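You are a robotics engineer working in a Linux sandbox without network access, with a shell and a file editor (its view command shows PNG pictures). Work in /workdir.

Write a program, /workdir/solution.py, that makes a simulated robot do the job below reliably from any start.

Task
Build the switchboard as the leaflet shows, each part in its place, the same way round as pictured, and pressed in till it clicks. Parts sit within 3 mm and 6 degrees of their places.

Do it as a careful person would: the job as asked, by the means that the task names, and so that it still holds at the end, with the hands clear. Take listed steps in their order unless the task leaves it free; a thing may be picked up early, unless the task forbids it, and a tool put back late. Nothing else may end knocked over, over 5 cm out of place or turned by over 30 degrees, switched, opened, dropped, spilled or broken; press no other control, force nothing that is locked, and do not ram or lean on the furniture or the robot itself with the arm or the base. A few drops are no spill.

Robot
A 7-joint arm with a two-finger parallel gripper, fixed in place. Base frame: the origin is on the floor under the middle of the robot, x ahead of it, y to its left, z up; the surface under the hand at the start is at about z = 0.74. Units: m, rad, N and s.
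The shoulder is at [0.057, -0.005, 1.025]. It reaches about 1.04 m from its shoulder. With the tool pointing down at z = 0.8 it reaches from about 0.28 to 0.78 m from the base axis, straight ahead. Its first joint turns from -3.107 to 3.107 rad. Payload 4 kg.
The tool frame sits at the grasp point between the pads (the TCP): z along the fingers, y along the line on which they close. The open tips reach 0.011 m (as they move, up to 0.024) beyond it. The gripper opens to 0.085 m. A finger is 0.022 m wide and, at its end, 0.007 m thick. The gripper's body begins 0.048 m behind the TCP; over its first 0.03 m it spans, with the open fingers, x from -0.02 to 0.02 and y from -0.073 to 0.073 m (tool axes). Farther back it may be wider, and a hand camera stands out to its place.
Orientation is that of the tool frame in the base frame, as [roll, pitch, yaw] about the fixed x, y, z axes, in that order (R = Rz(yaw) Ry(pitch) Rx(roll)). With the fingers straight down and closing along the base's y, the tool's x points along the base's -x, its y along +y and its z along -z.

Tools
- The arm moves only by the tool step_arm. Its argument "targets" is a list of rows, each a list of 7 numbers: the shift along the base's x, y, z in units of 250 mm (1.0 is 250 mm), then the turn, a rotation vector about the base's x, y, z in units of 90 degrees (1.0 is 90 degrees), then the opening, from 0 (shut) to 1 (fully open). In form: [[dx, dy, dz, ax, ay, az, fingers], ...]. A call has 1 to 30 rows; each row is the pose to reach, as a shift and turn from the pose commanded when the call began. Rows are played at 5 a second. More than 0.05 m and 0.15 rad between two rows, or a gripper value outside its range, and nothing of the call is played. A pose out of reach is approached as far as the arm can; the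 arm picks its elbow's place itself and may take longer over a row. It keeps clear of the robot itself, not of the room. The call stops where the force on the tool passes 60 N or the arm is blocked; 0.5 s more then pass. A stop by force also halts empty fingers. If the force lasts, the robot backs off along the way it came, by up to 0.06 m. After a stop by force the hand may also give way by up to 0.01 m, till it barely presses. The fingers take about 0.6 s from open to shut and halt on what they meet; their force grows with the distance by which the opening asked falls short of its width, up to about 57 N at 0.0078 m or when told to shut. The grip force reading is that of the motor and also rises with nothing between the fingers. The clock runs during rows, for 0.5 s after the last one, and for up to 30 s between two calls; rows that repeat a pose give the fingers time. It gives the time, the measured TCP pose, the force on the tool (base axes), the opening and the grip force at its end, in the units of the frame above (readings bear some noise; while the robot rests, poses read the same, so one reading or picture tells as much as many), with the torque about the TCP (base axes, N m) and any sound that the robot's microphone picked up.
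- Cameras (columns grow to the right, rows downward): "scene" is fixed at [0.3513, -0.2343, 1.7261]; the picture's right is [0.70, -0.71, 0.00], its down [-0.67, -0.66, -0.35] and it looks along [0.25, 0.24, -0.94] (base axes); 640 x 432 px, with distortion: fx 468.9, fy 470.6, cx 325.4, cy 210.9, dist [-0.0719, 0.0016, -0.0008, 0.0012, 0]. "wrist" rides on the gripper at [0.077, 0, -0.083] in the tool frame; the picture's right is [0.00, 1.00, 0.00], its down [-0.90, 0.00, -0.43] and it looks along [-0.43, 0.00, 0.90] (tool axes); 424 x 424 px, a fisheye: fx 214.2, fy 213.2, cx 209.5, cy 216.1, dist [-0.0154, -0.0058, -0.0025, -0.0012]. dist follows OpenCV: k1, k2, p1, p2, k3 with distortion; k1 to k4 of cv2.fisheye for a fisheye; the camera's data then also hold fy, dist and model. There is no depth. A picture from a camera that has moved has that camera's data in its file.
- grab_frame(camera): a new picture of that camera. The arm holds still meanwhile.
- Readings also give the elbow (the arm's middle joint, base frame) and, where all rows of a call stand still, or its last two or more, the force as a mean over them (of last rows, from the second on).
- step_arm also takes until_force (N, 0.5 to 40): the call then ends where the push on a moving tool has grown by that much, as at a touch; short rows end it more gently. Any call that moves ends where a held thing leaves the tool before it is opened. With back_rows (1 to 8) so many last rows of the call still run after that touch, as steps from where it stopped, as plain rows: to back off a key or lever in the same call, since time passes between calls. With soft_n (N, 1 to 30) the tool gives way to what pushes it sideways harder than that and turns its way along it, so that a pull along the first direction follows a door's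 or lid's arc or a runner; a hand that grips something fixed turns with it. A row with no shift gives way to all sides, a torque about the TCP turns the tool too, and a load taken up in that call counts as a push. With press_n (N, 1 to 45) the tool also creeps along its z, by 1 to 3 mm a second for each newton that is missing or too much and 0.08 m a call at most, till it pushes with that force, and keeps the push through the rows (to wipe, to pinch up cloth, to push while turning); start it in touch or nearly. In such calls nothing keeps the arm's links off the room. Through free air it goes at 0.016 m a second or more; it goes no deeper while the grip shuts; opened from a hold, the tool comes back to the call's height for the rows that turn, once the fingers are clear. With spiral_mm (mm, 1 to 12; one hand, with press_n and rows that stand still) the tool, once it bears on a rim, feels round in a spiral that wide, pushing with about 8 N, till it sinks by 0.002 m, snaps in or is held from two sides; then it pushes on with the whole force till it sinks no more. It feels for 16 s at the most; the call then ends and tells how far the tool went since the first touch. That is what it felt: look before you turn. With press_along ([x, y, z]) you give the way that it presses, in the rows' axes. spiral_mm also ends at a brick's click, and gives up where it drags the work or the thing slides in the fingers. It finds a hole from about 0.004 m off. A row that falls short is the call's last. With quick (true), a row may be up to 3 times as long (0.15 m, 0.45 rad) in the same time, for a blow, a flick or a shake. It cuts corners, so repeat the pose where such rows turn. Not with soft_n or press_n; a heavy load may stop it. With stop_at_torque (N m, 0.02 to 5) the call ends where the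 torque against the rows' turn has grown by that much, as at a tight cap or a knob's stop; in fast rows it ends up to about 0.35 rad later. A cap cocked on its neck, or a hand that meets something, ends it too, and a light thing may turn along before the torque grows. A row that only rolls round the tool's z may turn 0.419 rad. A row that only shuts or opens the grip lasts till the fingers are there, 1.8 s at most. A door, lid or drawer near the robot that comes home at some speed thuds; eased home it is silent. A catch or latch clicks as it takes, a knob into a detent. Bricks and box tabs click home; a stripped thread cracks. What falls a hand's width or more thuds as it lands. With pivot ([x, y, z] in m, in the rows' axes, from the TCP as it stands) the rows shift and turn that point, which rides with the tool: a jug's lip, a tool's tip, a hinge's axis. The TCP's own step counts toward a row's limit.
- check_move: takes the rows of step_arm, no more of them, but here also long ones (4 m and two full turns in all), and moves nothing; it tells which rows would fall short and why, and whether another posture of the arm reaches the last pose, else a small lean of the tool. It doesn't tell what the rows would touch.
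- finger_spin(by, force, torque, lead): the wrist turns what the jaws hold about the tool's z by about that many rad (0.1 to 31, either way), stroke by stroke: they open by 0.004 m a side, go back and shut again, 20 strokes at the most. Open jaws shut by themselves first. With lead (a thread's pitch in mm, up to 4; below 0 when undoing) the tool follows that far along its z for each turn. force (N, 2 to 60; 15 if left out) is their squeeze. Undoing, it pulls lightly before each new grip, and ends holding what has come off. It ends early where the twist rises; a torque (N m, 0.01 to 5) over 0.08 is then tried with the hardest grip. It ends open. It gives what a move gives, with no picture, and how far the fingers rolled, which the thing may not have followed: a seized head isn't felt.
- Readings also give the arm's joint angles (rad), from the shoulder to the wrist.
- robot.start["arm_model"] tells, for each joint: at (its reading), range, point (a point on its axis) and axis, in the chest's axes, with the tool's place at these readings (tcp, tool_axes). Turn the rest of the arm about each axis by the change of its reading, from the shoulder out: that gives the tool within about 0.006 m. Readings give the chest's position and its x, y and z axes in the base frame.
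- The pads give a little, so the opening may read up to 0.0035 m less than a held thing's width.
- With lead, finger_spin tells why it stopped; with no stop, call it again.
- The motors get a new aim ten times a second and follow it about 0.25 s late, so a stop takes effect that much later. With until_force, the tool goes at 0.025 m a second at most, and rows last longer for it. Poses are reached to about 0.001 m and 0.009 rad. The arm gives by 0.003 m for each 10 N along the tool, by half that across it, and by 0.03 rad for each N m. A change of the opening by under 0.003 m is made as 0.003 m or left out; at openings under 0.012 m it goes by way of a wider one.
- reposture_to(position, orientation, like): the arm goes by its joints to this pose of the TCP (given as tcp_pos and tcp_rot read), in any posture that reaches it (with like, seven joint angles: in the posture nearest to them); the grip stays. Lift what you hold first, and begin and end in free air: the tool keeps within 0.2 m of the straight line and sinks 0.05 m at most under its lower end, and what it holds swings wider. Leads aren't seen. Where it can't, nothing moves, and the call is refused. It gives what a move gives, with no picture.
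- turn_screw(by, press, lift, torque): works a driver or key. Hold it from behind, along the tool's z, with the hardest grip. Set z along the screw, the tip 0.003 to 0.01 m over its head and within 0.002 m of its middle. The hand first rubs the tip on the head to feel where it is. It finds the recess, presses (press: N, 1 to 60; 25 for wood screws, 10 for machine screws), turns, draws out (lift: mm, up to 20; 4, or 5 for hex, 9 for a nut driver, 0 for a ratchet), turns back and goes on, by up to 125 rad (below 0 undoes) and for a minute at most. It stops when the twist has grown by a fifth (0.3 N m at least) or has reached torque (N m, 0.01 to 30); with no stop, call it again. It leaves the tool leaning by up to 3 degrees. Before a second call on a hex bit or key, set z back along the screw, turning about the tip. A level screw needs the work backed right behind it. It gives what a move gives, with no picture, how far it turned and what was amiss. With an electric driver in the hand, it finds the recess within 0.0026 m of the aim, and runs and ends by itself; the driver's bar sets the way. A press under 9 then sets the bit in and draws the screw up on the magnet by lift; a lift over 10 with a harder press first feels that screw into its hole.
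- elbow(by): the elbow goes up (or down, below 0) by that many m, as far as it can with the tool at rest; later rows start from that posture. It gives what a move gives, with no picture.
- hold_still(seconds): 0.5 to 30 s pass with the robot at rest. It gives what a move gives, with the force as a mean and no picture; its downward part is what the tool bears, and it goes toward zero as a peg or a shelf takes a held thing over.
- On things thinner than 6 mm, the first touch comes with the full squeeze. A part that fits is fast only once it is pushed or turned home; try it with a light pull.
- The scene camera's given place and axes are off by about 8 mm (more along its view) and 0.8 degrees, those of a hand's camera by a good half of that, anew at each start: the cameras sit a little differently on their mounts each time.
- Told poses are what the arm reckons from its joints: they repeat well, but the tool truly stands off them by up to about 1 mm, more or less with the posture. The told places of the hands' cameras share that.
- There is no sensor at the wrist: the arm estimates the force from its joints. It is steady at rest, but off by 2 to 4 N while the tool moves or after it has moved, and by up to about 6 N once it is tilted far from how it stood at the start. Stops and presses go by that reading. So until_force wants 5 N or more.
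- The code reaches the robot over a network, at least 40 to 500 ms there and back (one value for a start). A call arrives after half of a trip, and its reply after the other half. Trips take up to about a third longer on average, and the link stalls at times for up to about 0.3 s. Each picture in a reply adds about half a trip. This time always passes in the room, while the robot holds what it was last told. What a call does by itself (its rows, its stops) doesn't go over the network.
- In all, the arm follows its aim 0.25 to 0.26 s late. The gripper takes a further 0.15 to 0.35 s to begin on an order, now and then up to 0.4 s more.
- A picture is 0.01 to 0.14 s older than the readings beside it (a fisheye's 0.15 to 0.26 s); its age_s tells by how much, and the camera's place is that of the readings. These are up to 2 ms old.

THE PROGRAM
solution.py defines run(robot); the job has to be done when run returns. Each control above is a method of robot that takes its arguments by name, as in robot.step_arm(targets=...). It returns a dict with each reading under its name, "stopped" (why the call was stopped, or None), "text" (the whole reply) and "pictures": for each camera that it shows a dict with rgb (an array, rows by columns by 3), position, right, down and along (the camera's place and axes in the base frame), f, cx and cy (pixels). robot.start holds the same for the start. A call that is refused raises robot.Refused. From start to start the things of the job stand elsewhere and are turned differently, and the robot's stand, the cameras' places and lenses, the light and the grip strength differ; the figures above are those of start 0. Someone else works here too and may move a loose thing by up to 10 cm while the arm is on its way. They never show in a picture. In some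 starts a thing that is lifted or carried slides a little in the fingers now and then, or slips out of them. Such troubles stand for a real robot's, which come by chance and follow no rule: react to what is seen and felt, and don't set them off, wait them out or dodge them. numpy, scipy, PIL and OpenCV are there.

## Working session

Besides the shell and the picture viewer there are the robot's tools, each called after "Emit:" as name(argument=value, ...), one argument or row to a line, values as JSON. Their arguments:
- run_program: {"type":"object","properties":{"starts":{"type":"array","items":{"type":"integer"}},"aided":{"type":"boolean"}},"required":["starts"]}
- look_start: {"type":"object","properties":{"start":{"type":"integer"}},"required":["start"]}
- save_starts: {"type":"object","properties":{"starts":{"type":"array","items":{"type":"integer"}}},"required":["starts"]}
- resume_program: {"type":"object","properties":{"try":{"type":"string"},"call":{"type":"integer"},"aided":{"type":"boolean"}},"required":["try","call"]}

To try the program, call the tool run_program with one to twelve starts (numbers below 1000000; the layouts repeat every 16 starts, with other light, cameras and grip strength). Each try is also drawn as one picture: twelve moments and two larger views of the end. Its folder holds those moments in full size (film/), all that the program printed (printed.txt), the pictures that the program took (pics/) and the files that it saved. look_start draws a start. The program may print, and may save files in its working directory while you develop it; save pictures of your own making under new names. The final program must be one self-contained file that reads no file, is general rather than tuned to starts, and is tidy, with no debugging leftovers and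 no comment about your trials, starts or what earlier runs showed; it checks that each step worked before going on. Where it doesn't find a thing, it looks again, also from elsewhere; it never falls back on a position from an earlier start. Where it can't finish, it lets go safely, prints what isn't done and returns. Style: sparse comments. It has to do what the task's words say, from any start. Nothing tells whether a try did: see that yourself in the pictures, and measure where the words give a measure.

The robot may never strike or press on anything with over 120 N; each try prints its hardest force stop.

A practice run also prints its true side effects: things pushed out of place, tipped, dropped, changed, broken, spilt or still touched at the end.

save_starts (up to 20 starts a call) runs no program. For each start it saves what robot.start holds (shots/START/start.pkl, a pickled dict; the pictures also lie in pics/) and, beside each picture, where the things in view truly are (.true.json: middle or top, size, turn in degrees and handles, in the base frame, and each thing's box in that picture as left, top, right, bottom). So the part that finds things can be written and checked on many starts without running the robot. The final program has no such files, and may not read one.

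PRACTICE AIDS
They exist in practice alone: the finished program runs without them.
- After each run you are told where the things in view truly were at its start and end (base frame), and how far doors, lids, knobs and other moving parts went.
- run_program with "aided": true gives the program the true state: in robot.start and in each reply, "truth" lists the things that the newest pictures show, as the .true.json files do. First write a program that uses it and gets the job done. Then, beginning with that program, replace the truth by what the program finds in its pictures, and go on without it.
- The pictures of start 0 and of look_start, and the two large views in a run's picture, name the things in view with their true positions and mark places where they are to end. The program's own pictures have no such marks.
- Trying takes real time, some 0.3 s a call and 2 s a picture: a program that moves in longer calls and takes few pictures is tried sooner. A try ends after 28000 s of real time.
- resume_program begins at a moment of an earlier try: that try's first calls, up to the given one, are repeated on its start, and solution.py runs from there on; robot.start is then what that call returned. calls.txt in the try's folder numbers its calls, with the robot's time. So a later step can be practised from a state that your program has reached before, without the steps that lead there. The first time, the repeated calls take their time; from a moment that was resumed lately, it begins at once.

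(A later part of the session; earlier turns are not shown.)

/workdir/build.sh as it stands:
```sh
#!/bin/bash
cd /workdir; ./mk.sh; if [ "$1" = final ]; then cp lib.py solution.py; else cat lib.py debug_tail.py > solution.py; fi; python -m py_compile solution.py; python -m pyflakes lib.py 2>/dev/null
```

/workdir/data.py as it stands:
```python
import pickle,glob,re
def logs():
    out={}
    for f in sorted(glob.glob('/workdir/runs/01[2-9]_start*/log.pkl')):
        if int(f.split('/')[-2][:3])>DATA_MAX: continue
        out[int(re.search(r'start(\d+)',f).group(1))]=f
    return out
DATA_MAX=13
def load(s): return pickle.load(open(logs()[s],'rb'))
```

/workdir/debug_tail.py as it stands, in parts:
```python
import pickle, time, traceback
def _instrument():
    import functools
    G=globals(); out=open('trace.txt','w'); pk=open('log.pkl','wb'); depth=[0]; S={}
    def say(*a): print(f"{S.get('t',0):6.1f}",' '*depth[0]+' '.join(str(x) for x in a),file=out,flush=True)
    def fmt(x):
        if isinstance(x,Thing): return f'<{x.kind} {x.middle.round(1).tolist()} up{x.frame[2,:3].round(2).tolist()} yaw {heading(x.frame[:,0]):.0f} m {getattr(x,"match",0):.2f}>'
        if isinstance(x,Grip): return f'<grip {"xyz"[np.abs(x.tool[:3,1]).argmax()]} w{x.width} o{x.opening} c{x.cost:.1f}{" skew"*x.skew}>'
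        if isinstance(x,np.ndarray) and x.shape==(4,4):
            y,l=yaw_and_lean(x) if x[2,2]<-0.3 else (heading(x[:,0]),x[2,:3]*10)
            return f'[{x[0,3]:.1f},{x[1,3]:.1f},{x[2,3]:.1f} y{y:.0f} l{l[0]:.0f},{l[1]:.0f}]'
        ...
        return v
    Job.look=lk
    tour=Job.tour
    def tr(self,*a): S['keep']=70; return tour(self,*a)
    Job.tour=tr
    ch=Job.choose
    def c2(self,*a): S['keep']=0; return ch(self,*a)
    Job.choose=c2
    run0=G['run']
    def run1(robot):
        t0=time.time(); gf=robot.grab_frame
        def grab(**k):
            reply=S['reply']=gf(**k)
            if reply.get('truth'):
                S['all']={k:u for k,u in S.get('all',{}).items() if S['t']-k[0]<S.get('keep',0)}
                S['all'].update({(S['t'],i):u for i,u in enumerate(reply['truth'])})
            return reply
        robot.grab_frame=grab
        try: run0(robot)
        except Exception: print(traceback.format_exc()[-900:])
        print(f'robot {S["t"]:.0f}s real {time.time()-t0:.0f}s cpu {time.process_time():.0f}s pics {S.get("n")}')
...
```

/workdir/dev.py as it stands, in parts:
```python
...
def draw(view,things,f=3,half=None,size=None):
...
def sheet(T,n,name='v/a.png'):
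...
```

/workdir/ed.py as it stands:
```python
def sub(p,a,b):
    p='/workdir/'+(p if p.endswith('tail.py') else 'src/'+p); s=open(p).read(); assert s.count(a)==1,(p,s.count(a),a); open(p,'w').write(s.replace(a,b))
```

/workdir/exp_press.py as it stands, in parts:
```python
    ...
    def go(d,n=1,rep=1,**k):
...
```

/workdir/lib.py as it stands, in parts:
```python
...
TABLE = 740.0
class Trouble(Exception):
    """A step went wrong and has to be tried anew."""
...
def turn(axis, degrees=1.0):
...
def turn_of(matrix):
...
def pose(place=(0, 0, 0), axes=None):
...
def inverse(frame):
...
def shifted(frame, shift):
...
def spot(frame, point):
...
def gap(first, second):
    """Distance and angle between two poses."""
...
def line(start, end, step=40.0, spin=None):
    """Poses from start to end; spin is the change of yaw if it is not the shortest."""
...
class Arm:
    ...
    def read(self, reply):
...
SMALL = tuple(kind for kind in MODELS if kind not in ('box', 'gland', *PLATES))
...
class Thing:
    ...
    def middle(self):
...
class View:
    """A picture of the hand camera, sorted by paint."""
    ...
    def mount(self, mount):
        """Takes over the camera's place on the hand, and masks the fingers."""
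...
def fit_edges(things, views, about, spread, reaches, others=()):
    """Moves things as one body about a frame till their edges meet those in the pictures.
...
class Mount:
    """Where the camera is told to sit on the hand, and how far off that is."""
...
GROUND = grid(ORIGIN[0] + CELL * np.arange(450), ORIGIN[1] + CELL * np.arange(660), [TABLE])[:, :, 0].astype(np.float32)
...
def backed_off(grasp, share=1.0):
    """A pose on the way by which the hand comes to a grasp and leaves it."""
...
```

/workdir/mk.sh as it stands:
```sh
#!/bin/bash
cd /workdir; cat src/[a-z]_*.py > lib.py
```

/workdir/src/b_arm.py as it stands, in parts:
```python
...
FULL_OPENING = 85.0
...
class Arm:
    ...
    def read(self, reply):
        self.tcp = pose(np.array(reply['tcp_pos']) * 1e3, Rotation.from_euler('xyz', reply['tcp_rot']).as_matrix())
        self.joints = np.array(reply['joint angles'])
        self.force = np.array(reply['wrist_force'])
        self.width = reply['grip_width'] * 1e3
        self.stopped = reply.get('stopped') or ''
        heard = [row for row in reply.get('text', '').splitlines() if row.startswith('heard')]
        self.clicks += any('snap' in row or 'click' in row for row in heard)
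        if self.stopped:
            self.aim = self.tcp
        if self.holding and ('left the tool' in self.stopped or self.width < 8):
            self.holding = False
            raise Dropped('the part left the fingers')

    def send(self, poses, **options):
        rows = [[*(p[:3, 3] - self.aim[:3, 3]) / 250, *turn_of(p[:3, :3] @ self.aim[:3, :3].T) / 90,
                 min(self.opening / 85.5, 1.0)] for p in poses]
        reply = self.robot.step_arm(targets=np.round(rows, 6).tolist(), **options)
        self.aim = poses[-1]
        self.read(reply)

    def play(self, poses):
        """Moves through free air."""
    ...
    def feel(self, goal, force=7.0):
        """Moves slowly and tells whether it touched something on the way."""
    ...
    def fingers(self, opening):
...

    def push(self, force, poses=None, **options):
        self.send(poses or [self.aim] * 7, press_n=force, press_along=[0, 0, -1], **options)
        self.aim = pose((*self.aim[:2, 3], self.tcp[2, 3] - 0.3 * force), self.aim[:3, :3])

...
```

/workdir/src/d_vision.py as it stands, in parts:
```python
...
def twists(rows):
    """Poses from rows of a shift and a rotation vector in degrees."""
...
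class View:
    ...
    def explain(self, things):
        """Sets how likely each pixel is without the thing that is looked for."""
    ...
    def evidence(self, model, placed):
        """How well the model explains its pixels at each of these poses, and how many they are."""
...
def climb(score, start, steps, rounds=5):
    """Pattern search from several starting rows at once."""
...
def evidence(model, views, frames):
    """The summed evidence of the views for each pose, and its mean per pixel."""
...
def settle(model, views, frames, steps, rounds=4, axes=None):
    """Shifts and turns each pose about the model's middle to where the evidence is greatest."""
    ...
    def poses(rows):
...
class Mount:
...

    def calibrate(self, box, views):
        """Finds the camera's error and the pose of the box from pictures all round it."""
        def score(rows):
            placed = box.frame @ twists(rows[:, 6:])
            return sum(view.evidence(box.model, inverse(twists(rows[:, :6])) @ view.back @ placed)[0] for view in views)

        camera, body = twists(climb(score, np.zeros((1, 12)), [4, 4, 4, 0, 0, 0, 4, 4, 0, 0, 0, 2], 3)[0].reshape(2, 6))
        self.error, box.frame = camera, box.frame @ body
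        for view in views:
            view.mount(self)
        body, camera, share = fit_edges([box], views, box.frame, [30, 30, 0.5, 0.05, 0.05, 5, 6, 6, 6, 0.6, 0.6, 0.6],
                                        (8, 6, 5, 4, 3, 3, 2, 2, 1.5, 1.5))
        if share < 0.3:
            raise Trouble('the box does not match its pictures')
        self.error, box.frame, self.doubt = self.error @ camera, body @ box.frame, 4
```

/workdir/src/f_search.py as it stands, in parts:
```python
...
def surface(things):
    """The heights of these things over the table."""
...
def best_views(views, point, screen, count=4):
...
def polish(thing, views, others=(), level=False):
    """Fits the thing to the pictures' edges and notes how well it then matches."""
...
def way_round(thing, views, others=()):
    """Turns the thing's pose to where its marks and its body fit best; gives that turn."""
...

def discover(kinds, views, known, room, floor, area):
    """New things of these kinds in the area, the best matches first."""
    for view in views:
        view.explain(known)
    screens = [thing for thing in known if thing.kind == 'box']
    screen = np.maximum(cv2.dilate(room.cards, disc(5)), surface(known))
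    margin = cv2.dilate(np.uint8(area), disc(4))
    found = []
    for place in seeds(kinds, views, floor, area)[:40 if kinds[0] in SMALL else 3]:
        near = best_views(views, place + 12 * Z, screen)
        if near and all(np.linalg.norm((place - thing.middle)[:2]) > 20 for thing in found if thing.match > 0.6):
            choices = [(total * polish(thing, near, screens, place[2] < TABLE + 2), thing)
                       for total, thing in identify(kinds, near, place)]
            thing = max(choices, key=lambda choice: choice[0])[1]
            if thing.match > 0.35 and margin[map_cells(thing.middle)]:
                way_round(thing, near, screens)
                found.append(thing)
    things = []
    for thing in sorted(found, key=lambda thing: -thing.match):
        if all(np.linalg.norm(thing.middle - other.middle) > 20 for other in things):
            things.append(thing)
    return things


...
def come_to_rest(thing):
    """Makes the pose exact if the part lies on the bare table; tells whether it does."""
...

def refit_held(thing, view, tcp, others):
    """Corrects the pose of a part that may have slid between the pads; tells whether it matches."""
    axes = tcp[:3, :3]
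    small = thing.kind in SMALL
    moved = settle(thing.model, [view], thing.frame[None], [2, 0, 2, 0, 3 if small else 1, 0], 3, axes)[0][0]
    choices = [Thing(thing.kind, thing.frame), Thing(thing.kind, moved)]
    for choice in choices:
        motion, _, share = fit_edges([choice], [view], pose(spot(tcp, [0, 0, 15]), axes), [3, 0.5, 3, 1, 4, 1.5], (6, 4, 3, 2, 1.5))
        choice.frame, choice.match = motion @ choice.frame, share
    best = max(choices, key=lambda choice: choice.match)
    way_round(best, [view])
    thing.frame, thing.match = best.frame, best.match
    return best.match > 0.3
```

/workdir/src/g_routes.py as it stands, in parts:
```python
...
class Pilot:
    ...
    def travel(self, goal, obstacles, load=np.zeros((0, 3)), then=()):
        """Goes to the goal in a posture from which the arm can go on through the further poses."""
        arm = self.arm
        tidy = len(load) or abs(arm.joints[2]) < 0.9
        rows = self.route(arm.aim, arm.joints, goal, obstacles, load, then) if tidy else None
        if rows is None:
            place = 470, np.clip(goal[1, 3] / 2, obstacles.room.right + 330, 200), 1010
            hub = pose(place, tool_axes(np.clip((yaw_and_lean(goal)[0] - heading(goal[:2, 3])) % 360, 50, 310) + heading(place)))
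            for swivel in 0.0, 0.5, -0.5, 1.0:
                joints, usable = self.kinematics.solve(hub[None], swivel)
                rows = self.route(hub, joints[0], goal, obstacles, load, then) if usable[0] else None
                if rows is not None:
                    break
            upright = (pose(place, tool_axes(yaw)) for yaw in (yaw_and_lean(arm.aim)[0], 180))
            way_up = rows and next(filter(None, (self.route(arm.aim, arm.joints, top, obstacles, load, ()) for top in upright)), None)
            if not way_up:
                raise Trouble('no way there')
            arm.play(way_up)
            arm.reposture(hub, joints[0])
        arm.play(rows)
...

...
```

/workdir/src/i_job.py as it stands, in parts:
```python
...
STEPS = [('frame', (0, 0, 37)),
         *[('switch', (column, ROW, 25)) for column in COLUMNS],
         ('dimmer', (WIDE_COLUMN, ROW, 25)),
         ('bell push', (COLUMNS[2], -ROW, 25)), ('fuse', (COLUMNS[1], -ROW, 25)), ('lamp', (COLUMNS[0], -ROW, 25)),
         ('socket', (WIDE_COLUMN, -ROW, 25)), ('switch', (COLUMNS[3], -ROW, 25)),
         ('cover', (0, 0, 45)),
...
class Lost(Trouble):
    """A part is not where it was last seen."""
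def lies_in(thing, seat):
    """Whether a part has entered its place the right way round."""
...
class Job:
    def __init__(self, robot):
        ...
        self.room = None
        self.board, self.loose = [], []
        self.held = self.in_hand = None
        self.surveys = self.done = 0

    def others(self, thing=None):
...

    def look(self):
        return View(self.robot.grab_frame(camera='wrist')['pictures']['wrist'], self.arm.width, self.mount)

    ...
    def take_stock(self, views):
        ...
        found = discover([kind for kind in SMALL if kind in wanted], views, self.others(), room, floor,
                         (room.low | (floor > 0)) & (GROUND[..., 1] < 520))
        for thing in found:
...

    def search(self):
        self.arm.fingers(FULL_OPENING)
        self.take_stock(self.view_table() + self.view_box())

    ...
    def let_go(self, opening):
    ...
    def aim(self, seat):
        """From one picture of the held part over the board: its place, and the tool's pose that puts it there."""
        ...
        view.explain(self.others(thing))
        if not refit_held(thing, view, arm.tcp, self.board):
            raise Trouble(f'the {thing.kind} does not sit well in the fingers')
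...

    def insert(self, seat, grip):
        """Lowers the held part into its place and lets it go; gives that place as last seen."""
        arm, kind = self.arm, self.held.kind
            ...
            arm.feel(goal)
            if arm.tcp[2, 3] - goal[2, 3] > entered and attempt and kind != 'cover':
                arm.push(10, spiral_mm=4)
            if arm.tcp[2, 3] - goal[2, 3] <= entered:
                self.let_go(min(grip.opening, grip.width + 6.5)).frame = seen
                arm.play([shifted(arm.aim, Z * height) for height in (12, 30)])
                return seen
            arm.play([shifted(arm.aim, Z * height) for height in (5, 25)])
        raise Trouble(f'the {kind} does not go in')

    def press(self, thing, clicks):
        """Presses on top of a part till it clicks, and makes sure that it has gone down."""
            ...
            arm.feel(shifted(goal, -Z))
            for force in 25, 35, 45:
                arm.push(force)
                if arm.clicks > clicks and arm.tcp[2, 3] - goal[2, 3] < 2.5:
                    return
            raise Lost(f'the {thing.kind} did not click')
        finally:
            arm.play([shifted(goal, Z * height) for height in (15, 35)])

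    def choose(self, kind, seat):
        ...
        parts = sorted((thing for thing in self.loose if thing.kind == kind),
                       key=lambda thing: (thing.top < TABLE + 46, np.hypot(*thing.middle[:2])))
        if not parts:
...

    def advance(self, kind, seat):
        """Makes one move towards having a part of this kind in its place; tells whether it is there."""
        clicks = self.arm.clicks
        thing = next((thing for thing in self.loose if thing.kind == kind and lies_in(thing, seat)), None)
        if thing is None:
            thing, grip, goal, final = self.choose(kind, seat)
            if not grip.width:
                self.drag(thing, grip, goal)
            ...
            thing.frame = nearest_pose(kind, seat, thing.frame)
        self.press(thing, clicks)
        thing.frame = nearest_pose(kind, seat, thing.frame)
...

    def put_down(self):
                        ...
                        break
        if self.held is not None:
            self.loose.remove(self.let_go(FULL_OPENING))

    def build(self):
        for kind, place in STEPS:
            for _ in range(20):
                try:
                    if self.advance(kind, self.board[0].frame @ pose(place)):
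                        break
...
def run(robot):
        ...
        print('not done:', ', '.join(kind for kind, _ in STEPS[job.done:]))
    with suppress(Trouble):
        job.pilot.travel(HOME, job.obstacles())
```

Emit:
resume_program(
  try="015_start0",
  call=103,
)

```text
start 0: the program ran to its end; ended at 230 s after 6 calls; force stops 0; side effects: sb switch3 is still touched; picture: runs/016_start0/film.png
truly, at the start (base frame, m): module frame middle [0.534, -0.011, 0.754], turned -165.0 degrees; light switch module middle [0.723, 0.265, 0.751], turned 113.0 degrees; light switch module middle [0.799, 0.324, 0.751], turned -60.0 degrees; light switch module middle [0.748, -0.001, 0.751], turned 137.0 degrees; light switch module middle [0.683, -0.248, 0.751], turned -131.0 degrees; fan dimmer module middle [0.673, -0.157, 0.761], turned -93.0 degrees; pilot lamp module middle [0.736, 0.189, 0.751], turned 31.0 degrees; fuse module middle [0.693, 0.056, 0.757], turned -88.0 degrees; bell push module middle [0.736, -0.088, 0.757], turned -72.0 degrees; light switch module middle [0.867, -0.223, 0.751], turned -71.0 degrees; socket module middle [0.732, 0.111, 0.756], turned -71.0 degrees; dimmer knob middle [0.687, -0.307, 0.747], turned -91.0 degrees; cover plate middle [0.486, -0.24, 0.752], turned 12.0 degrees; plate rest middle [0.572, -0.01, 0.745], turned -90.0 degrees; inlet elbow middle [0.517, 0.382, 0.77], turned -90.0 degrees
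truly, at the end (base frame, m): module frame middle [0.575, 0.2, 0.781], turned -90.0 degrees; light switch module middle [0.723, 0.265, 0.751], turned 113.0 degrees; light switch module middle [0.799, 0.324, 0.751], turned -60.0 degrees; light switch module middle [0.748, -0.001, 0.751], turned 137.0 degrees; light switch module middle [0.611, 0.256, 0.783], turned -90.0 degrees; fan dimmer module middle [0.673, -0.157, 0.761], turned -93.0 degrees; pilot lamp module middle [0.736, 0.189, 0.751], turned 31.0 degrees; fuse module middle [0.693, 0.056, 0.757], turned -88.0 degrees; bell push module middle [0.736, -0.088, 0.757], turned -72.0 degrees; light switch module middle [0.867, -0.223, 0.751], turned -71.0 degrees; socket module middle [0.732, 0.111, 0.756], turned -71.0 degrees; dimmer knob middle [0.687, -0.307, 0.747], turned -91.0 degrees; cover plate middle [0.486, -0.24, 0.752], turned 12.0 degrees; filter spout middle [0.623, 0.373, 0.828], turned -90.0 degrees; fitting stand middle [0.585, 0.373, 0.752], turned -90.0 degrees; inlet elbow middle [0.517, 0.382, 0.77], turned -90.0 degrees
{} [611.6 256.6 833.7] [-179.9    0.   -90.4] F [0.1, -2.2, -1.0]  []
{'until_force': 7} [612.1 255.9 828.3] [-179.9    0.   -90.4] F [-2.5, -2.3, 2.0] stopped in row 1: the force on the tool  []
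{'press_n': 15, 'soft_n': 1, 'press_along': [0, 0, -1]} [612.5 255.5 827. ] [180.    0.2 -90.2] F [-2.6, -2.2, 15.3]  []
{'press_n': 25, 'soft_n': 1, 'press_along': [0, 0, -1]} [612.4 255.9 822.1] [178.8  -0.2 -90.2] F [-2.2, -2.8, 25.9]  ['heard: snap']
{'press_n': 35, 'soft_n': 1, 'press_along': [0, 0, -1]} [612.2 255.8 822. ] [179.4   0.  -90.2] F [-0.8, -3.1, 34.2]  []
{'press_n': 45, 'soft_n': 1, 'press_along': [0, 0, -1]} [612.  255.7 821.9] [179.9   0.2 -90.2] F [-1.2, -2.0, 44.7]  []
```

```bash
cd /workdir && cat >> dev.py <<'E'
def log(run):
    P,R={},[]
    with open(f'/workdir/runs/{run}/log.pkl','rb') as f:
        while True:
            try: e=pickle.load(f)
            except Exception: break
            if e['tag']=='pic': P[e['n']]=e
            else: R.append(e)
    return P,R
def lview(e,error=None,doubt=None):
    p=dict(e['pic']); p['rgb']=cv2.imdecode(p['rgb'],1)
    m=Mount(p,e['tcp']); m.error=e['error'] if error is None else error; m.doubt=doubt or e['doubt']
    v=View(p,e['opening'],m); v.m=m; v.tcp=e['tcp']; return v
def row(T): return np.r_[T[:3,3],turn_of(T[:3,:3])]
E
python - <<'E'
from dev import *
P,R=log('015_start0'); print(row(P[20]['error']))
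V=[lview(P[i],P[20]['error'],4) for i in range(16)]
box=Thing('box',pose((575,200,740),turn(Z,-90)))
b,c,s=fit_edges([box],V[10:],box.frame,[0]*6+[6,6,6,.6,.6,.6],(8,6,5,4,3,3,2,2,1.5,1.5)); print('true box',row(P[20]['error']@c),s)
E1=P[20]['error']@c
for v in V: v.m.error=E1; v.mount(v.m)
b,c,s=fit_edges([box],V[10:],box.frame,[30,30,.5,.05,.05,5]+[6,6,6,.6,.6,.6],(2,2,1.5,1.5)); print('free from there',row(E1@c),(b@box.frame)[:3,3],s)
b,c,s=fit_edges([box],V,box.frame,[30,30,.5,.05,.05,5]+[6,6,6,.6,.6,.6],(2,2,1.5,1.5)); print('free all views',row(E1@c),(b@box.frame)[:3,3],s)
sheet([draw(v,[box],3,330,500) for v in V[10:]],3)
E
```

```text
[-6.5   3.01 -2.   -0.45 -0.12  0.21]
true box [-11.18   3.8   -2.49  -0.47   0.37   0.03] 0.9552565
free from there [-10.44   3.36  -2.59  -0.58   0.24   0.06] [575.29 200.06 740.48] 0.9566583
free all views [-10.51   3.93  -2.31  -0.43   0.26   0.1 ] [575.29 200.1  740.39] 0.92563075
```

View /workdir/v/a.png

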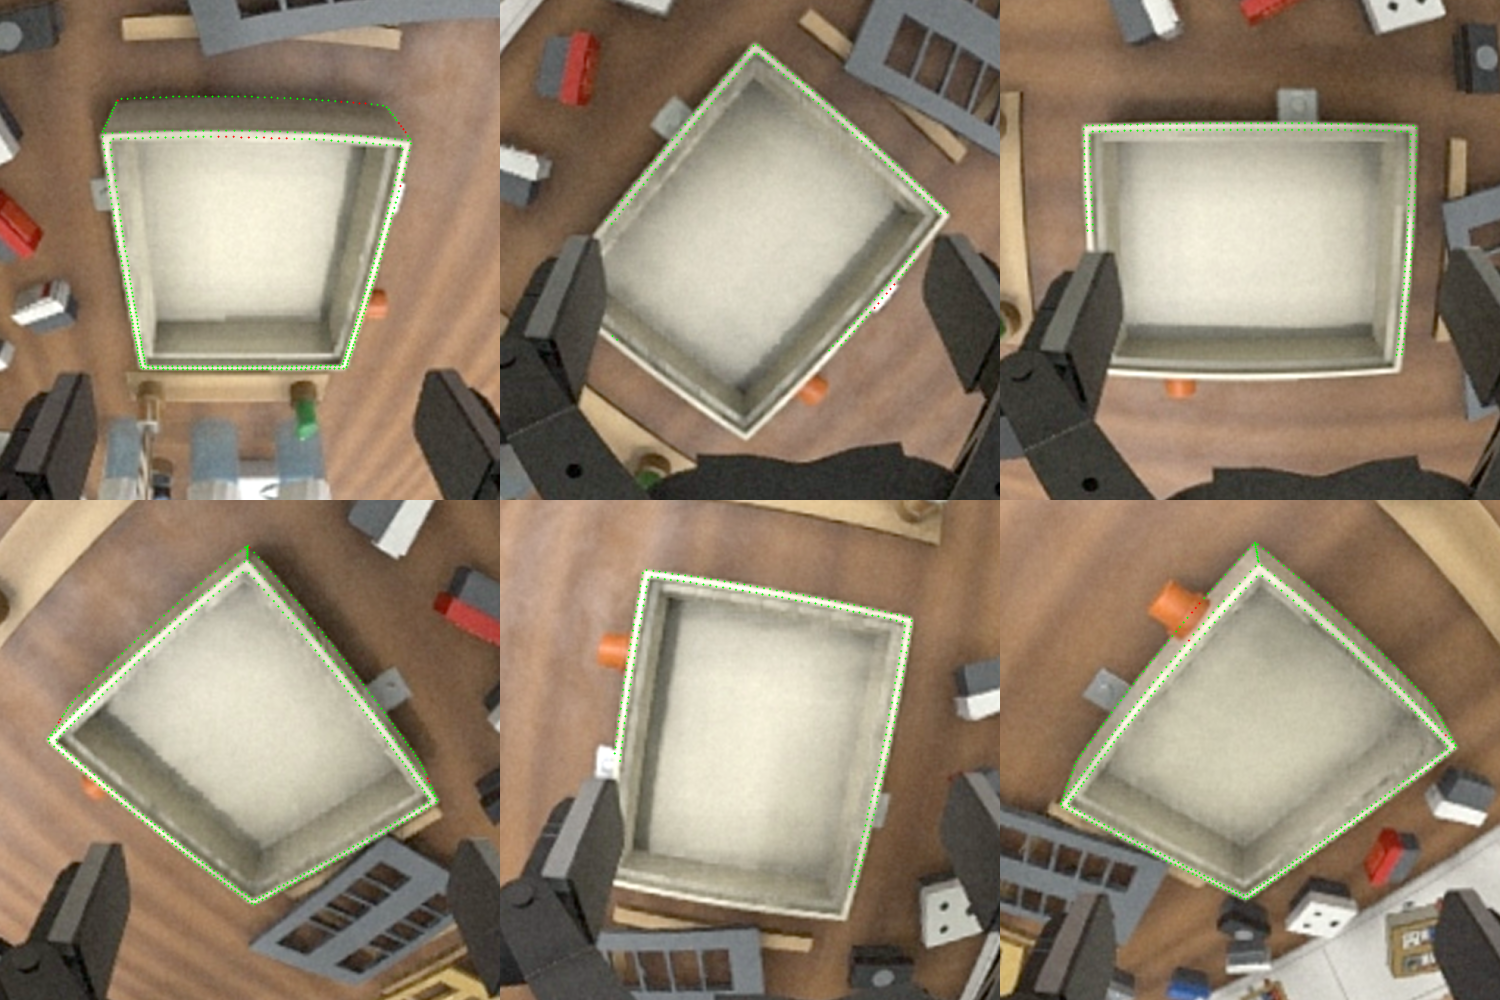

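```bash
cd /workdir && python - <<'E'
from ed import sub
s=open('src/d_vision.py').read(); a=s.index('    def calibrate')
s=s[:a]+'''    def calibrate(self, box, views):
        """Finds the camera's error and the pose of the box from pictures all round it."""
        def score(rows):
            placed = box.frame @ twists(rows[:, 6:])
            return sum(view.evidence(box.model, inverse(twists(rows[:, :6])) @ view.back @ placed)[0] for view in views)

        def fit(error, frame, reaches):
            self.error = error
            for view in views:
                view.mount(self)
            body, camera, share = fit_edges([Thing('box', frame)], views, frame,
                                            [30, 30, 0.5, 0.05, 0.05, 5, 6, 6, 6, 0.6, 0.6, 0.6], reaches)
            return share, error @ camera, body @ frame

        camera, body = twists(climb(score, np.zeros((1, 12)), [4, 4, 4, 0, 0, 0, 4, 4, 0, 0, 0, 2], 3)[0].reshape(2, 6))
        best = fit(camera, box.frame @ body, (8, 6, 5, 4, 3, 2, 1.5))
        self.doubt = 4
        # The rim's inner and outer edges are easily mistaken for each other, so neighbouring fits are tried too.
        for _ in range(2):
            _, error, frame = best
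            trials = [(error @ pose(shift), frame @ pose(offset)) for shift in (0 * X, 4 * X, -4 * X, 4 * Y, -4 * Y)
                      for offset in (0 * X, 2 * X, -2 * X, 2 * Y, -2 * Y)]
            best = max((fit(*trial, (4, 3, 2, 1.5)) for trial in trials), key=lambda result: result[0])
            if best[0] > 0.85:
                break
        share, self.error, box.frame = fit(*best[1:], (2, 1.5, 1.5))
        if share < 0.5:
            raise Trouble('the box does not match its pictures')
        return share
'''
open('src/d_vision.py','w').write(s)
E
./mk.sh; cat > t_cal.py <<'E'
from dev import *
import sys
cal=pickle.load(open('cal.pkl','rb')); rng=np.random.default_rng(1)
sets=[]
for run,by in (('015_start0',200),('015_start19',100)):
    P,_=log(run); sets.append((run,[P[i] for i in (10,11,12,13,14,15,0)],by))
for s in data.logs():
    L=[dict(l) for l in data.load(s) if l['tag'] in('calib','hub')]
    for l in L: l['pic']=dict(l['pic'],rgb=cv2.imencode('.png',l['pic']['rgb'])[1]); l['doubt']=22
    sets.append((s,L,round(cal[s][1][1,3],-1)))
for name,L,by in sets[int(sys.argv[1])::2]:
    out=[]; t0=time.time()
    for k in range(3):
        inj=twists(np.r_[rng.normal(0,4,3),rng.normal(0,.3,3)]*(k>0))[0]
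        V=[lview(e,np.eye(4),22) for e in L]; m=V[0].m; m.told=m.told@inj
        for v in V: v.told=v.told@inj; v.mount(m)
        box=Thing('box',pose((575+rng.normal(0,4),by+rng.normal(0,5),740),turn(Z,-90+rng.normal(0,1))))
        share=m.calibrate(box,V); out.append(f'{share:.2f} {(box.frame[:3,3]-[575,by,740]).round(1)} {row(inj@m.error)[:3].round(1)}')
    print(name,' | '.join(out),round((time.time()-t0)/3),flush=True)
E
export OMP_NUM_THREADS=1; python t_cal.py 0 > o1.txt & python t_cal.py 1 > o2.txt; wait; cat o1.txt o2.txt
```

```text
015_start0 0.96 [0.3 0.1 0.6] [-9.9  3.4 -2.8] | 0.96 [0.3 0.1 0.6] [-9.9  3.4 -2.7] | 0.96 [0.3 0.1 0.6] [-9.9  3.4 -2.8] 3
16 0.86 [-0.3  0.4  0.4] [5.4 1.6 4.2] | 0.86 [-0.3  0.4  0.4] [5.4 1.6 4.2] | 0.86 [-0.3  0.4  0.4] [5.3 1.6 4.2] 4
34 0.82 [0.  0.1 0.5] [-0.7 -3.  -5.8] | 0.82 [0.  0.1 0.5] [-0.7 -3.  -5.8] | 0.82 [0.  0.1 0.5] [-0.7 -3.  -5.8] 7
17 0.88 [-0.6  0.2  0.7] [0.3 0.3 2.3] | 0.88 [-0.6  0.2  0.7] [0.3 0.3 2.3] | 0.88 [-0.6  0.2  0.7] [0.3 0.3 2.3] 4
23 0.84 [-0.6  0.8  0.4] [0.7 0.3 0.6] | 0.84 [-0.6  0.8  0.4] [0.7 0.3 0.6] | 0.84 [-0.6  0.8  0.4] [0.8 0.3 0.6] 8
29 0.93 [ 0.1 -0.   0.5] [ 3.2  3.6 -1.4] | 0.93 [ 0.1 -0.   0.5] [ 3.2  3.6 -1.4] | 0.93 [ 0.1 -0.   0.5] [ 3.2  3.6 -1.4] 4
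38 0.89 [-0.2  0.3  0.3] [-0.  -0.8 11.5] | 0.90 [-0.2  0.3  0.3] [ 0.1 -0.9 11.5] | 0.90 [-0.2  0.2  0.3] [ 0.1 -0.9 11.5] 4
42 0.89 [-1.7  0.6 -0.3] [-1.3 -3.3 10.4] | 0.89 [-1.7  0.6 -0.3] [-1.3 -3.3 10.4] | 0.89 [-1.7  0.6 -0.3] [-1.3 -3.3 10.4] 4
47 0.94 [0.5 0.7 0.3] [-2.7 -3.1  3.7] | 0.93 [0.5 0.7 0.3] [-2.7 -3.1  3.7] | 0.93 [0.5 0.7 0.3] [-2.7 -3.1  3.7] 7
015_start19 0.96 [0.1 0.8 0.6] [ 0.9 -1.7 -2.1] | 0.96 [0.1 0.8 0.6] [ 0.9 -1.7 -2.1] | 0.96 [0.1 0.8 0.6] [ 0.9 -1.7 -2.1] 3
27 0.94 [-0.4  1.   0.7] [-2.7 -2.4 10.3] | 0.94 [-0.4  1.   0.7] [-2.7 -2.4 10.3] | 0.94 [-0.4  1.   0.7] [-2.7 -2.4 10.3] 4
37 0.70 [ 0.   0.4 -0.5] [-1.5 -0.  -1.6] | 0.70 [ 0.   0.4 -0.4] [-1.3 -0.1 -1.7] | 0.70 [ 0.   0.4 -0.4] [-1.3 -0.1 -1.7] 7
19 0.95 [0.1 0.8 0.9] [ 0.3 -1.9 -2.7] | 0.95 [0.1 0.8 0.9] [ 0.3 -1.9 -2.7] | 0.95 [0.1 0.8 0.9] [ 0.3 -1.9 -2.7] 5
25 0.92 [-0.5  0.3  0.1] [-0.6  0.2 -5.9] | 0.92 [-0.5  0.3  0.1] [-0.6  0.2 -5.9] | 0.92 [-0.5  0.3  0.1] [-0.6  0.2 -5.9] 4
36 0.89 [-0.4  0.2  0.7] [-0.9 -0.7 -0.5] | 0.89 [-0.4  0.2  0.7] [-1.2 -0.6 -0.5] | 0.89 [-0.4  0.2  0.7] [-1.2 -0.6 -0.5] 4
40 0.91 [-0.4  0.8  0.7] [ 6.2  3.5 -3.1] | 0.91 [-0.4  0.8  0.7] [ 6.2  3.5 -3.1] | 0.91 [-0.4  0.8  0.7] [ 6.2  3.5 -3.1] 4
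44 0.95 [ 0.4  0.7 -0.4] [-3.  -3.5 10.2] | 0.95 [ 0.4  0.7 -0.4] [-3.  -3.5 10.2] | 0.95 [ 0.4  0.7 -0.4] [-3.  -3.5 10.2] 4
```

```bash
cd /workdir && python - <<'E'
from dev import *
T=[]
P,R=log('015_start19')
H=[r for r in R if r['tag']=='refit_held' and r['kind']=='switch']
print(len(H),[r['n'] for r in H])
for r in [H[0],H[1],H[2],H[4]]:
    v=lview(P[r['n']]); t=Thing(r['kind'],r['frame']); O=[Thing(*o) for o in r['others'][1:3] if o[0]=='frame']
    T.append(draw(v,[t],6,330,660))
sheet(T,2)
E
```

```text
75 [23, 24, 27, 28, 29, 49, 50, 51, 52, 53, 71, 72, 73, 74, 75, 93, 94, 95, 96, 97, 130, 131, 132, 133, 134, 152, 153, 154, 155, 156, 174, 175, 176, 177, 178, 196, 197, 198, 199, 200, 218, 219, 220, 221, 222, 255, 256, 257, 258, 259, 277, 278, 279, 280, 281, 314, 315, 316, 317, 318, 336, 337, 338, 339, 340, 373, 374, 375, 376, 377, 395, 396, 397, 398, 399]
```

View /workdir/v/a.png

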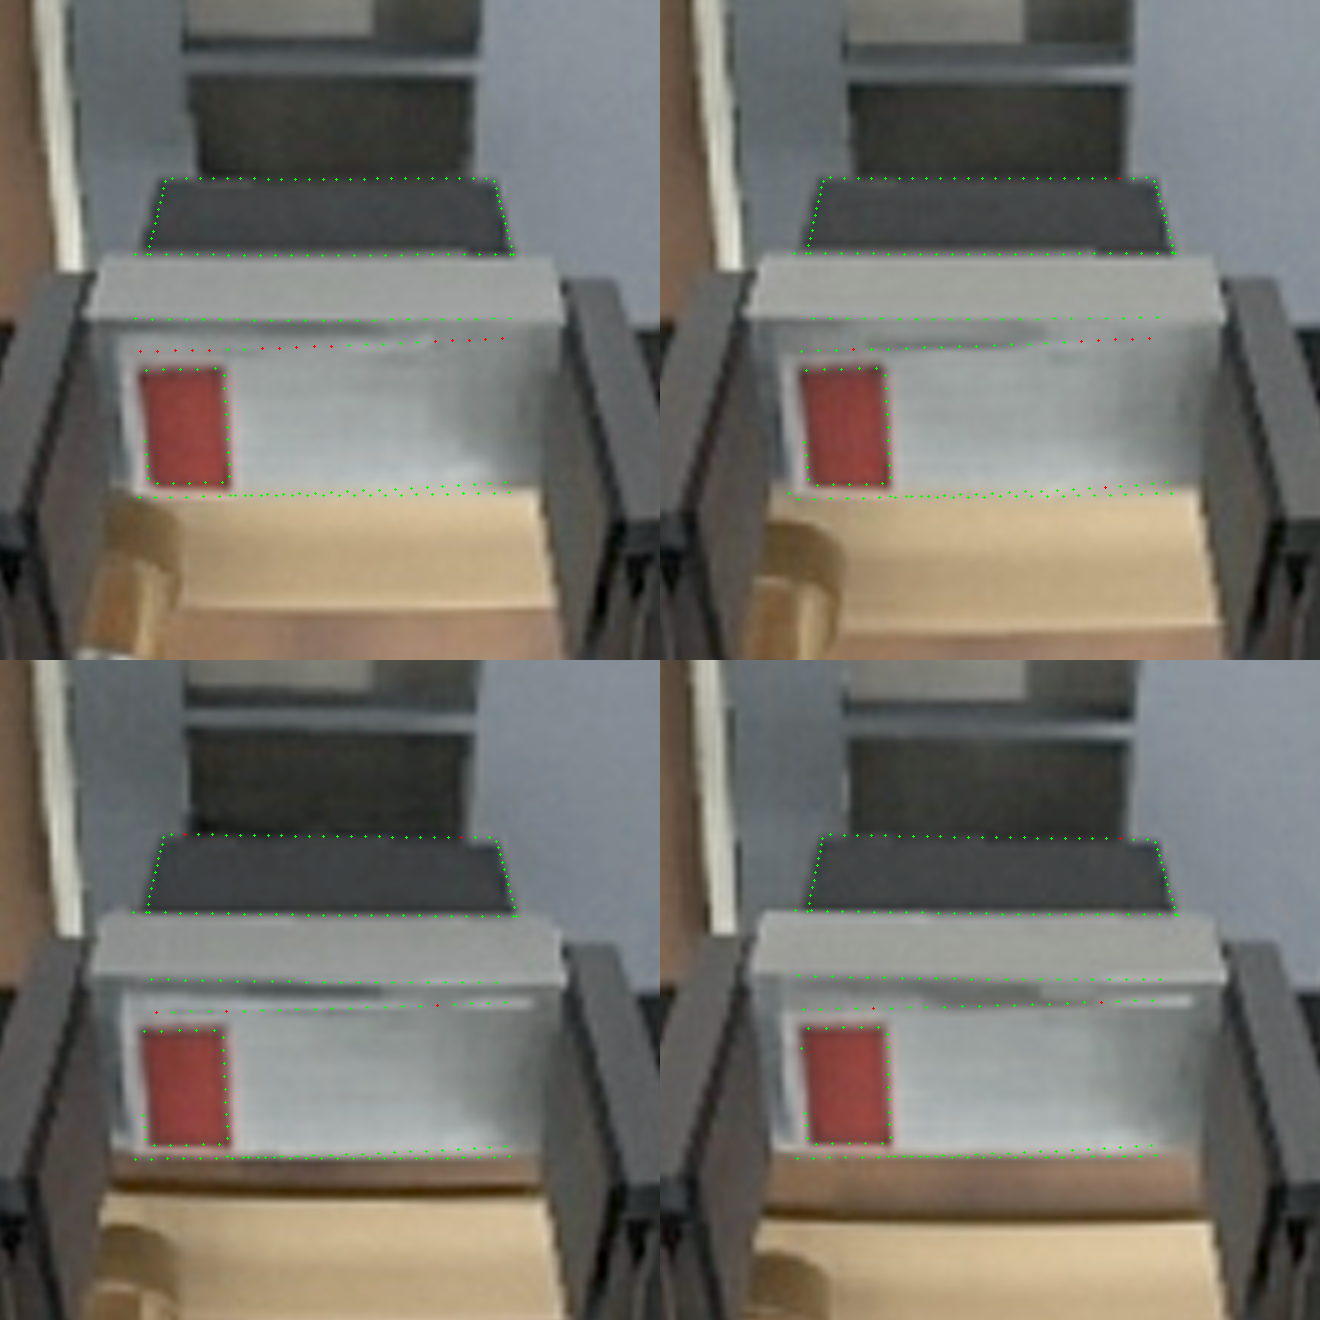

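```bash
cd /workdir && python - <<'E'
from ed import sub
sub('d_vision.py',"        return share\n","")
sub('b_arm.py',"""        heard = [row for row in reply.get('text', '').splitlines() if row.startswith('heard')]
        self.clicks += any('snap' in row or 'click' in row for row in heard)
""","""        self.listen(reply)
""")
sub('b_arm.py',"""    def send(self""","""    def listen(self, reply):
        heard = ' '.join(row for row in reply.get('text', '').splitlines() if row.startswith('heard'))
        self.clicks += heard.count('snap') + heard.count('click')

    def send(self""")
sub('b_arm.py',"""    def push(self, force, poses=None, **options):
        self.send(""","""    def push(self, force, poses=None, **options):
        \"\"\"Presses down, at the spot or along the poses.\"\"\"
        self.send(""")
sub('i_job.py',"""        return View(self.robot.grab_frame(camera='wrist')['pictures']['wrist'], self.arm.width, self.mount)""",
"""        reply = self.robot.grab_frame(camera='wrist')
        self.arm.listen(reply)
        return View(reply['pictures']['wrist'], self.arm.width, self.mount)""")
sub('g_routes.py',"tidy = len(load) or abs(arm.joints[2]) < 0.9","tidy = len(load) or abs(arm.joints[2]) < 1.0 or gap(arm.aim, goal)[0] < 100")
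s=open('src/f_search.py').read(); a=s.index('def refit_held')
s=s[:a]+'''def refit_held(thing, view, tcp):
    """Corrects the pose of a part that may have slid or turned between the pads; tells whether it matches."""
    axes, choices = tcp[:3, :3], []
    for swing, handicap in (0, 0.0), (3 if thing.kind in SMALL else 1, 0.06):
        for frame in thing.frame, settle(thing.model, [view], thing.frame[None], [2, 0, 2, 0, swing, 0], 3, axes)[0][0]:
            choice = Thing(thing.kind, frame)
            motion, _, share = fit_edges([choice], [view], pose(spot(tcp, [0, 0, 15]), axes),
                                         [3, 0.3, 3, 0.15, 0.15 + 2 * swing, 0.15], (6, 4, 3, 2, 1.5))
            choice.frame, choice.match = motion @ frame, share - handicap
            choices.append(choice)
    best = max(choices, key=lambda choice: choice.match)
    way_round(best, [view])
    thing.frame, thing.match = best.frame, best.match
    return best.match > 0.3
'''
open('src/f_search.py','w').write(s)
sub('f_search.py','''def discover(kinds, views, known, room, floor, area):
    """New things of these kinds in the area, the best matches first."""''','''def discover(kinds, views, known, room, floor, area, hints=()):
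    """New things of these kinds in the area or at the hinted poses, the best matches first."""''')
sub('f_search.py','''    found = []
    for place in seeds''','''    found = []
    for thing in (Thing(hint.kind, hint.frame) for hint in hints if hint.kind in kinds):
        near = best_views(views, np.r_[thing.middle[:2], thing.top], screen)
        fixed = [other for other in known if np.linalg.norm(other.middle - thing.middle) < 120]
        if near and polish(thing, near, fixed, come_to_rest(thing)) > 0.55:
            way_round(thing, near, fixed)
            found.append(thing)
    for place in seeds''')
sub('i_job.py',"refit_held(thing, view, arm.tcp, self.board)","refit_held(thing, view, arm.tcp)")
sub('i_job.py',"""        self.loose = []
        for kind in (kind for kind in PLATES if kind in wanted):
            self.loose += discover([kind], views, self.others(), room, surface(self.board) + 8, room.open)[:1]
""","""        hints = self.loose + [Thing(wanted[0], shifted(self.seat(), Z * height)) for height in (1, 7)]
        self.loose = []
        for kind in (kind for kind in PLATES if kind in wanted):
            self.loose += discover([kind], views, self.others(), room, surface(self.board) + 8, room.open, hints)[:1]
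""")
sub('i_job.py',"(GROUND[..., 1] < 520))","(GROUND[..., 1] < 520), hints)")
sub('i_job.py',"""    def look(self):""","""    def seat(self):
        return self.board[0].frame @ pose(STEPS[self.done][1])

    def look(self):""")
sub('i_job.py',"""        self.arm.fingers(FULL_OPENING)
        self.take_stock""","""        self.rise()
        self.arm.fingers(FULL_OPENING)
        self.take_stock""")
sub('i_job.py',"""    def search(self):""","""    def rise(self):
        with suppress(Trouble):
            if self.arm.tcp[2, 3] < TABLE + 120:
                self.arm.play(line(self.arm.aim, backed_off(self.arm.aim), 20))

    def search(self):""")
sub('i_job.py',"""            if arm.tcp[2, 3] - goal[2, 3] > entered and attempt and kind != 'cover':
                arm.push(10, spiral_mm=4)
""","""            if arm.tcp[2, 3] - goal[2, 3] > entered:
                arm.push(10, **{'spiral_mm': 4} if attempt > 1 and kind != 'cover' else {'soft_n': 1})
""")
sub('i_job.py',"""                arm.play([shifted(arm.aim, Z * height) for height in (12, 30)])
                return seen
""","""                arm.play([shifted(arm.aim, Z * height) for height in (12, 30)])
                return
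""")
sub('i_job.py',"lets it go; gives that place as last seen.","lets it go.")
sub('i_job.py',"""    def press(self, thing, clicks):""","""    def press(self, thing):""")
sub('i_job.py',"""            for force in 25, 35, 45:
                arm.push(force)
                if arm.clicks > clicks and arm.tcp[2, 3] - goal[2, 3] < 2.5:
                    return
            raise Lost(f'the {thing.kind} did not click')
""","""            self.presses += 1
            for force in 20, 32, 45, None:
                if force:
                    arm.push(force, [arm.aim] * 9, soft_n=1)
                else:
                    arm.send([shifted(arm.aim, -Z * depth) for depth in (1, 2, 3, 3)])
                height = arm.tcp[2, 3] - goal[2, 3]
                if arm.clicks and height < 2.5:
                    return
            if self.presses < 2 or abs(height + 0.5) > 1:
                raise Lost(f'the {thing.kind} did not click')
            print(f'the {thing.kind} is fully down, but no click was heard')
""")
sub('i_job.py',"arm.play([shifted(goal, Z * height) for height in (15, 35)])","arm.play([shifted(goal, Z * height) for height in (10, 40)])")
sub('i_job.py',"key=lambda thing: (thing.top < TABLE + 46,","key=lambda thing: (thing.match < 0.55, thing.top < TABLE + 46,")
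sub('i_job.py',"""        clicks = self.arm.clicks
        thing = next((thing for thing in self.loose if thing.kind == kind and lies_in(thing, seat)), None)
        if thing is None:
""","""        thing = next((thing for thing in self.loose if thing.kind == kind and lies_in(thing, seat)), None)
        if thing is None or self.presses > 2:
            self.presses = self.arm.clicks = 0
""")
sub('i_job.py',"self.press(thing, clicks)","self.press(thing)")
sub('i_job.py',"self.surveys = self.done = 0","self.surveys = self.done = self.presses = 0")
sub('i_job.py',"""        if self.held is not None:
            self.loose.remove(self.let_go(FULL_OPENING))
""","""        with suppress(Trouble):
            if self.arm.holding:
                self.arm.feel(shifted(self.arm.aim, Z * (TABLE + 30 - self.arm.aim[2, 3])))
        if self.held is not None:
            self.let_go(self.arm.width + 7)
""")
sub('i_job.py',"""        for kind, place in STEPS:
            for _ in range(20):
                try:
                    if self.advance(kind, self.board[0].frame @ pose(place)):""","""        for kind, _ in STEPS:
            self.presses = self.arm.clicks = 0
            for _ in range(20):
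                try:
                    if self.advance(kind, self.seat()):""")
sub('debug_tail.py',"    run0=G['run']","""    se=Job.search
    def s2(self):
        S['ns']=S.get('ns',0)+1
        if S['ns']>MAXS: raise SystemExit('too many searches')
        return se(self)
    Job.search=s2
    run0=G['run']""")
sub('debug_tail.py',"def _instrument():","MAXS=4\ndef _instrument():")
sub('debug_tail.py',"except Exception: print(traceback.format_exc()[-900:])","except SystemExit as e: print(e)\n        except Exception: print(traceback.format_exc()[-700:])")
E
./build.sh; python - <<'E'
from dev import *
for run,E in (('015_start19',None),('015_start0',twists([-9.9,3.4,-2.8,-.55,.22,.06])[0])):
    P,R=log(run)
    H=[r for r in R if r['tag']=='refit_held' and r['kind']=='switch']; last=-9
    for r in H:
        first=r['n']>last+1; last=r['n']
        if not first: continue
        e=P[r['n']]; v=lview(e,E); t=Thing(r['kind'],r['before']); v.explain([Thing(*o) for o in r['others']])
        refit_held(t,v,e['tcp']); u=min(e['truth'],key=lambda u:np.linalg.norm(np.array(u['centre'])*1e3-t.middle))
        A=e['tcp'][:3,:3]; print(r['n'],round(t.match,2),'err tool',((t.middle-np.array(u['centre'])*1e3)@A).round(1),'tilt',turn_of(A.T@t.frame[:3,:3]@r['before'][:3,:3].T@A).round(1),u['tilt'],end=' | ')
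E
```

```text
23 0.58 err tool [-0.5 -0.1 -1.6] tilt [ 0.  -2.8 -0. ] 0 | 27 0.79 err tool [-0.6  0.2 -2. ] tilt [-0.  -1.8  0. ] 0 | 49 0.7 err tool [-0.4 -0.1 -1.1] tilt [ 0. -0. -0.] 0 | 71 0.78 err tool [-1.9 -0.3 -0.6] tilt [-0.  -2.5 -0. ] 0 | 93 0.72 err tool [-0.9 -0.5 -0.7] tilt [ 0.  -2.3 -0. ] 0 | 130 0.74 err tool [-1.  -0.2 -1.4] tilt [-0.  -2.6 -0. ] 1 | 152 0.72 err tool [-1.6  0.2 -0.7] tilt [ 0.  -2.3 -0. ] 0 | 174 0.71 err tool [-0.4 -0.3 -1. ] tilt [-0. -0. -0.] 0 | 196 0.7 err tool [ 0.1 -0.5 -1. ] tilt [-0. -0.  0.] 0 | 218 0.79 err tool [-1.3 -0.3 -1.5] tilt [-0.  -2.7 -0. ] 0 | 255 0.62 err tool [-0.7  0.2 -1.1] tilt [-0. -0.  0.] 0 | 277 0.8 err tool [-1.2 -0.2 -1.8] tilt [-0.  -2.8  0. ] 0 | 314 0.79 err tool [-1.2  0.4 -0.8] tilt [ 0.  -2.3 -0. ] 0 | 336 0.75 err tool [-1.5  0.1 -0.4] tilt [-0.  -2.4 -0. ] 0 | 373 0.7 err tool [-1.5  0.1 -0.5] tilt [-0.  -2.3  0. ] 0 | 395 0.73 err tool [-0.2 -0.2 -1.3] tilt [-0. -0. -0.] 0 | 25 0.62 err tool [-0.1  0.3 -1.7] tilt [-0. -2. -0.] 0 | 154 0.83 err tool [ 1.5 -0.6 -4. ] tilt [ 0.  0. -0.] 0 | 208 0.56 err tool [-0.4 -0.3 -1.4] tilt [-0. -2. -0.] 0 | 242 0.7 err tool [ 1.  -0.4 -2.2] tilt [-0.  0. -0.] 0 | 
```

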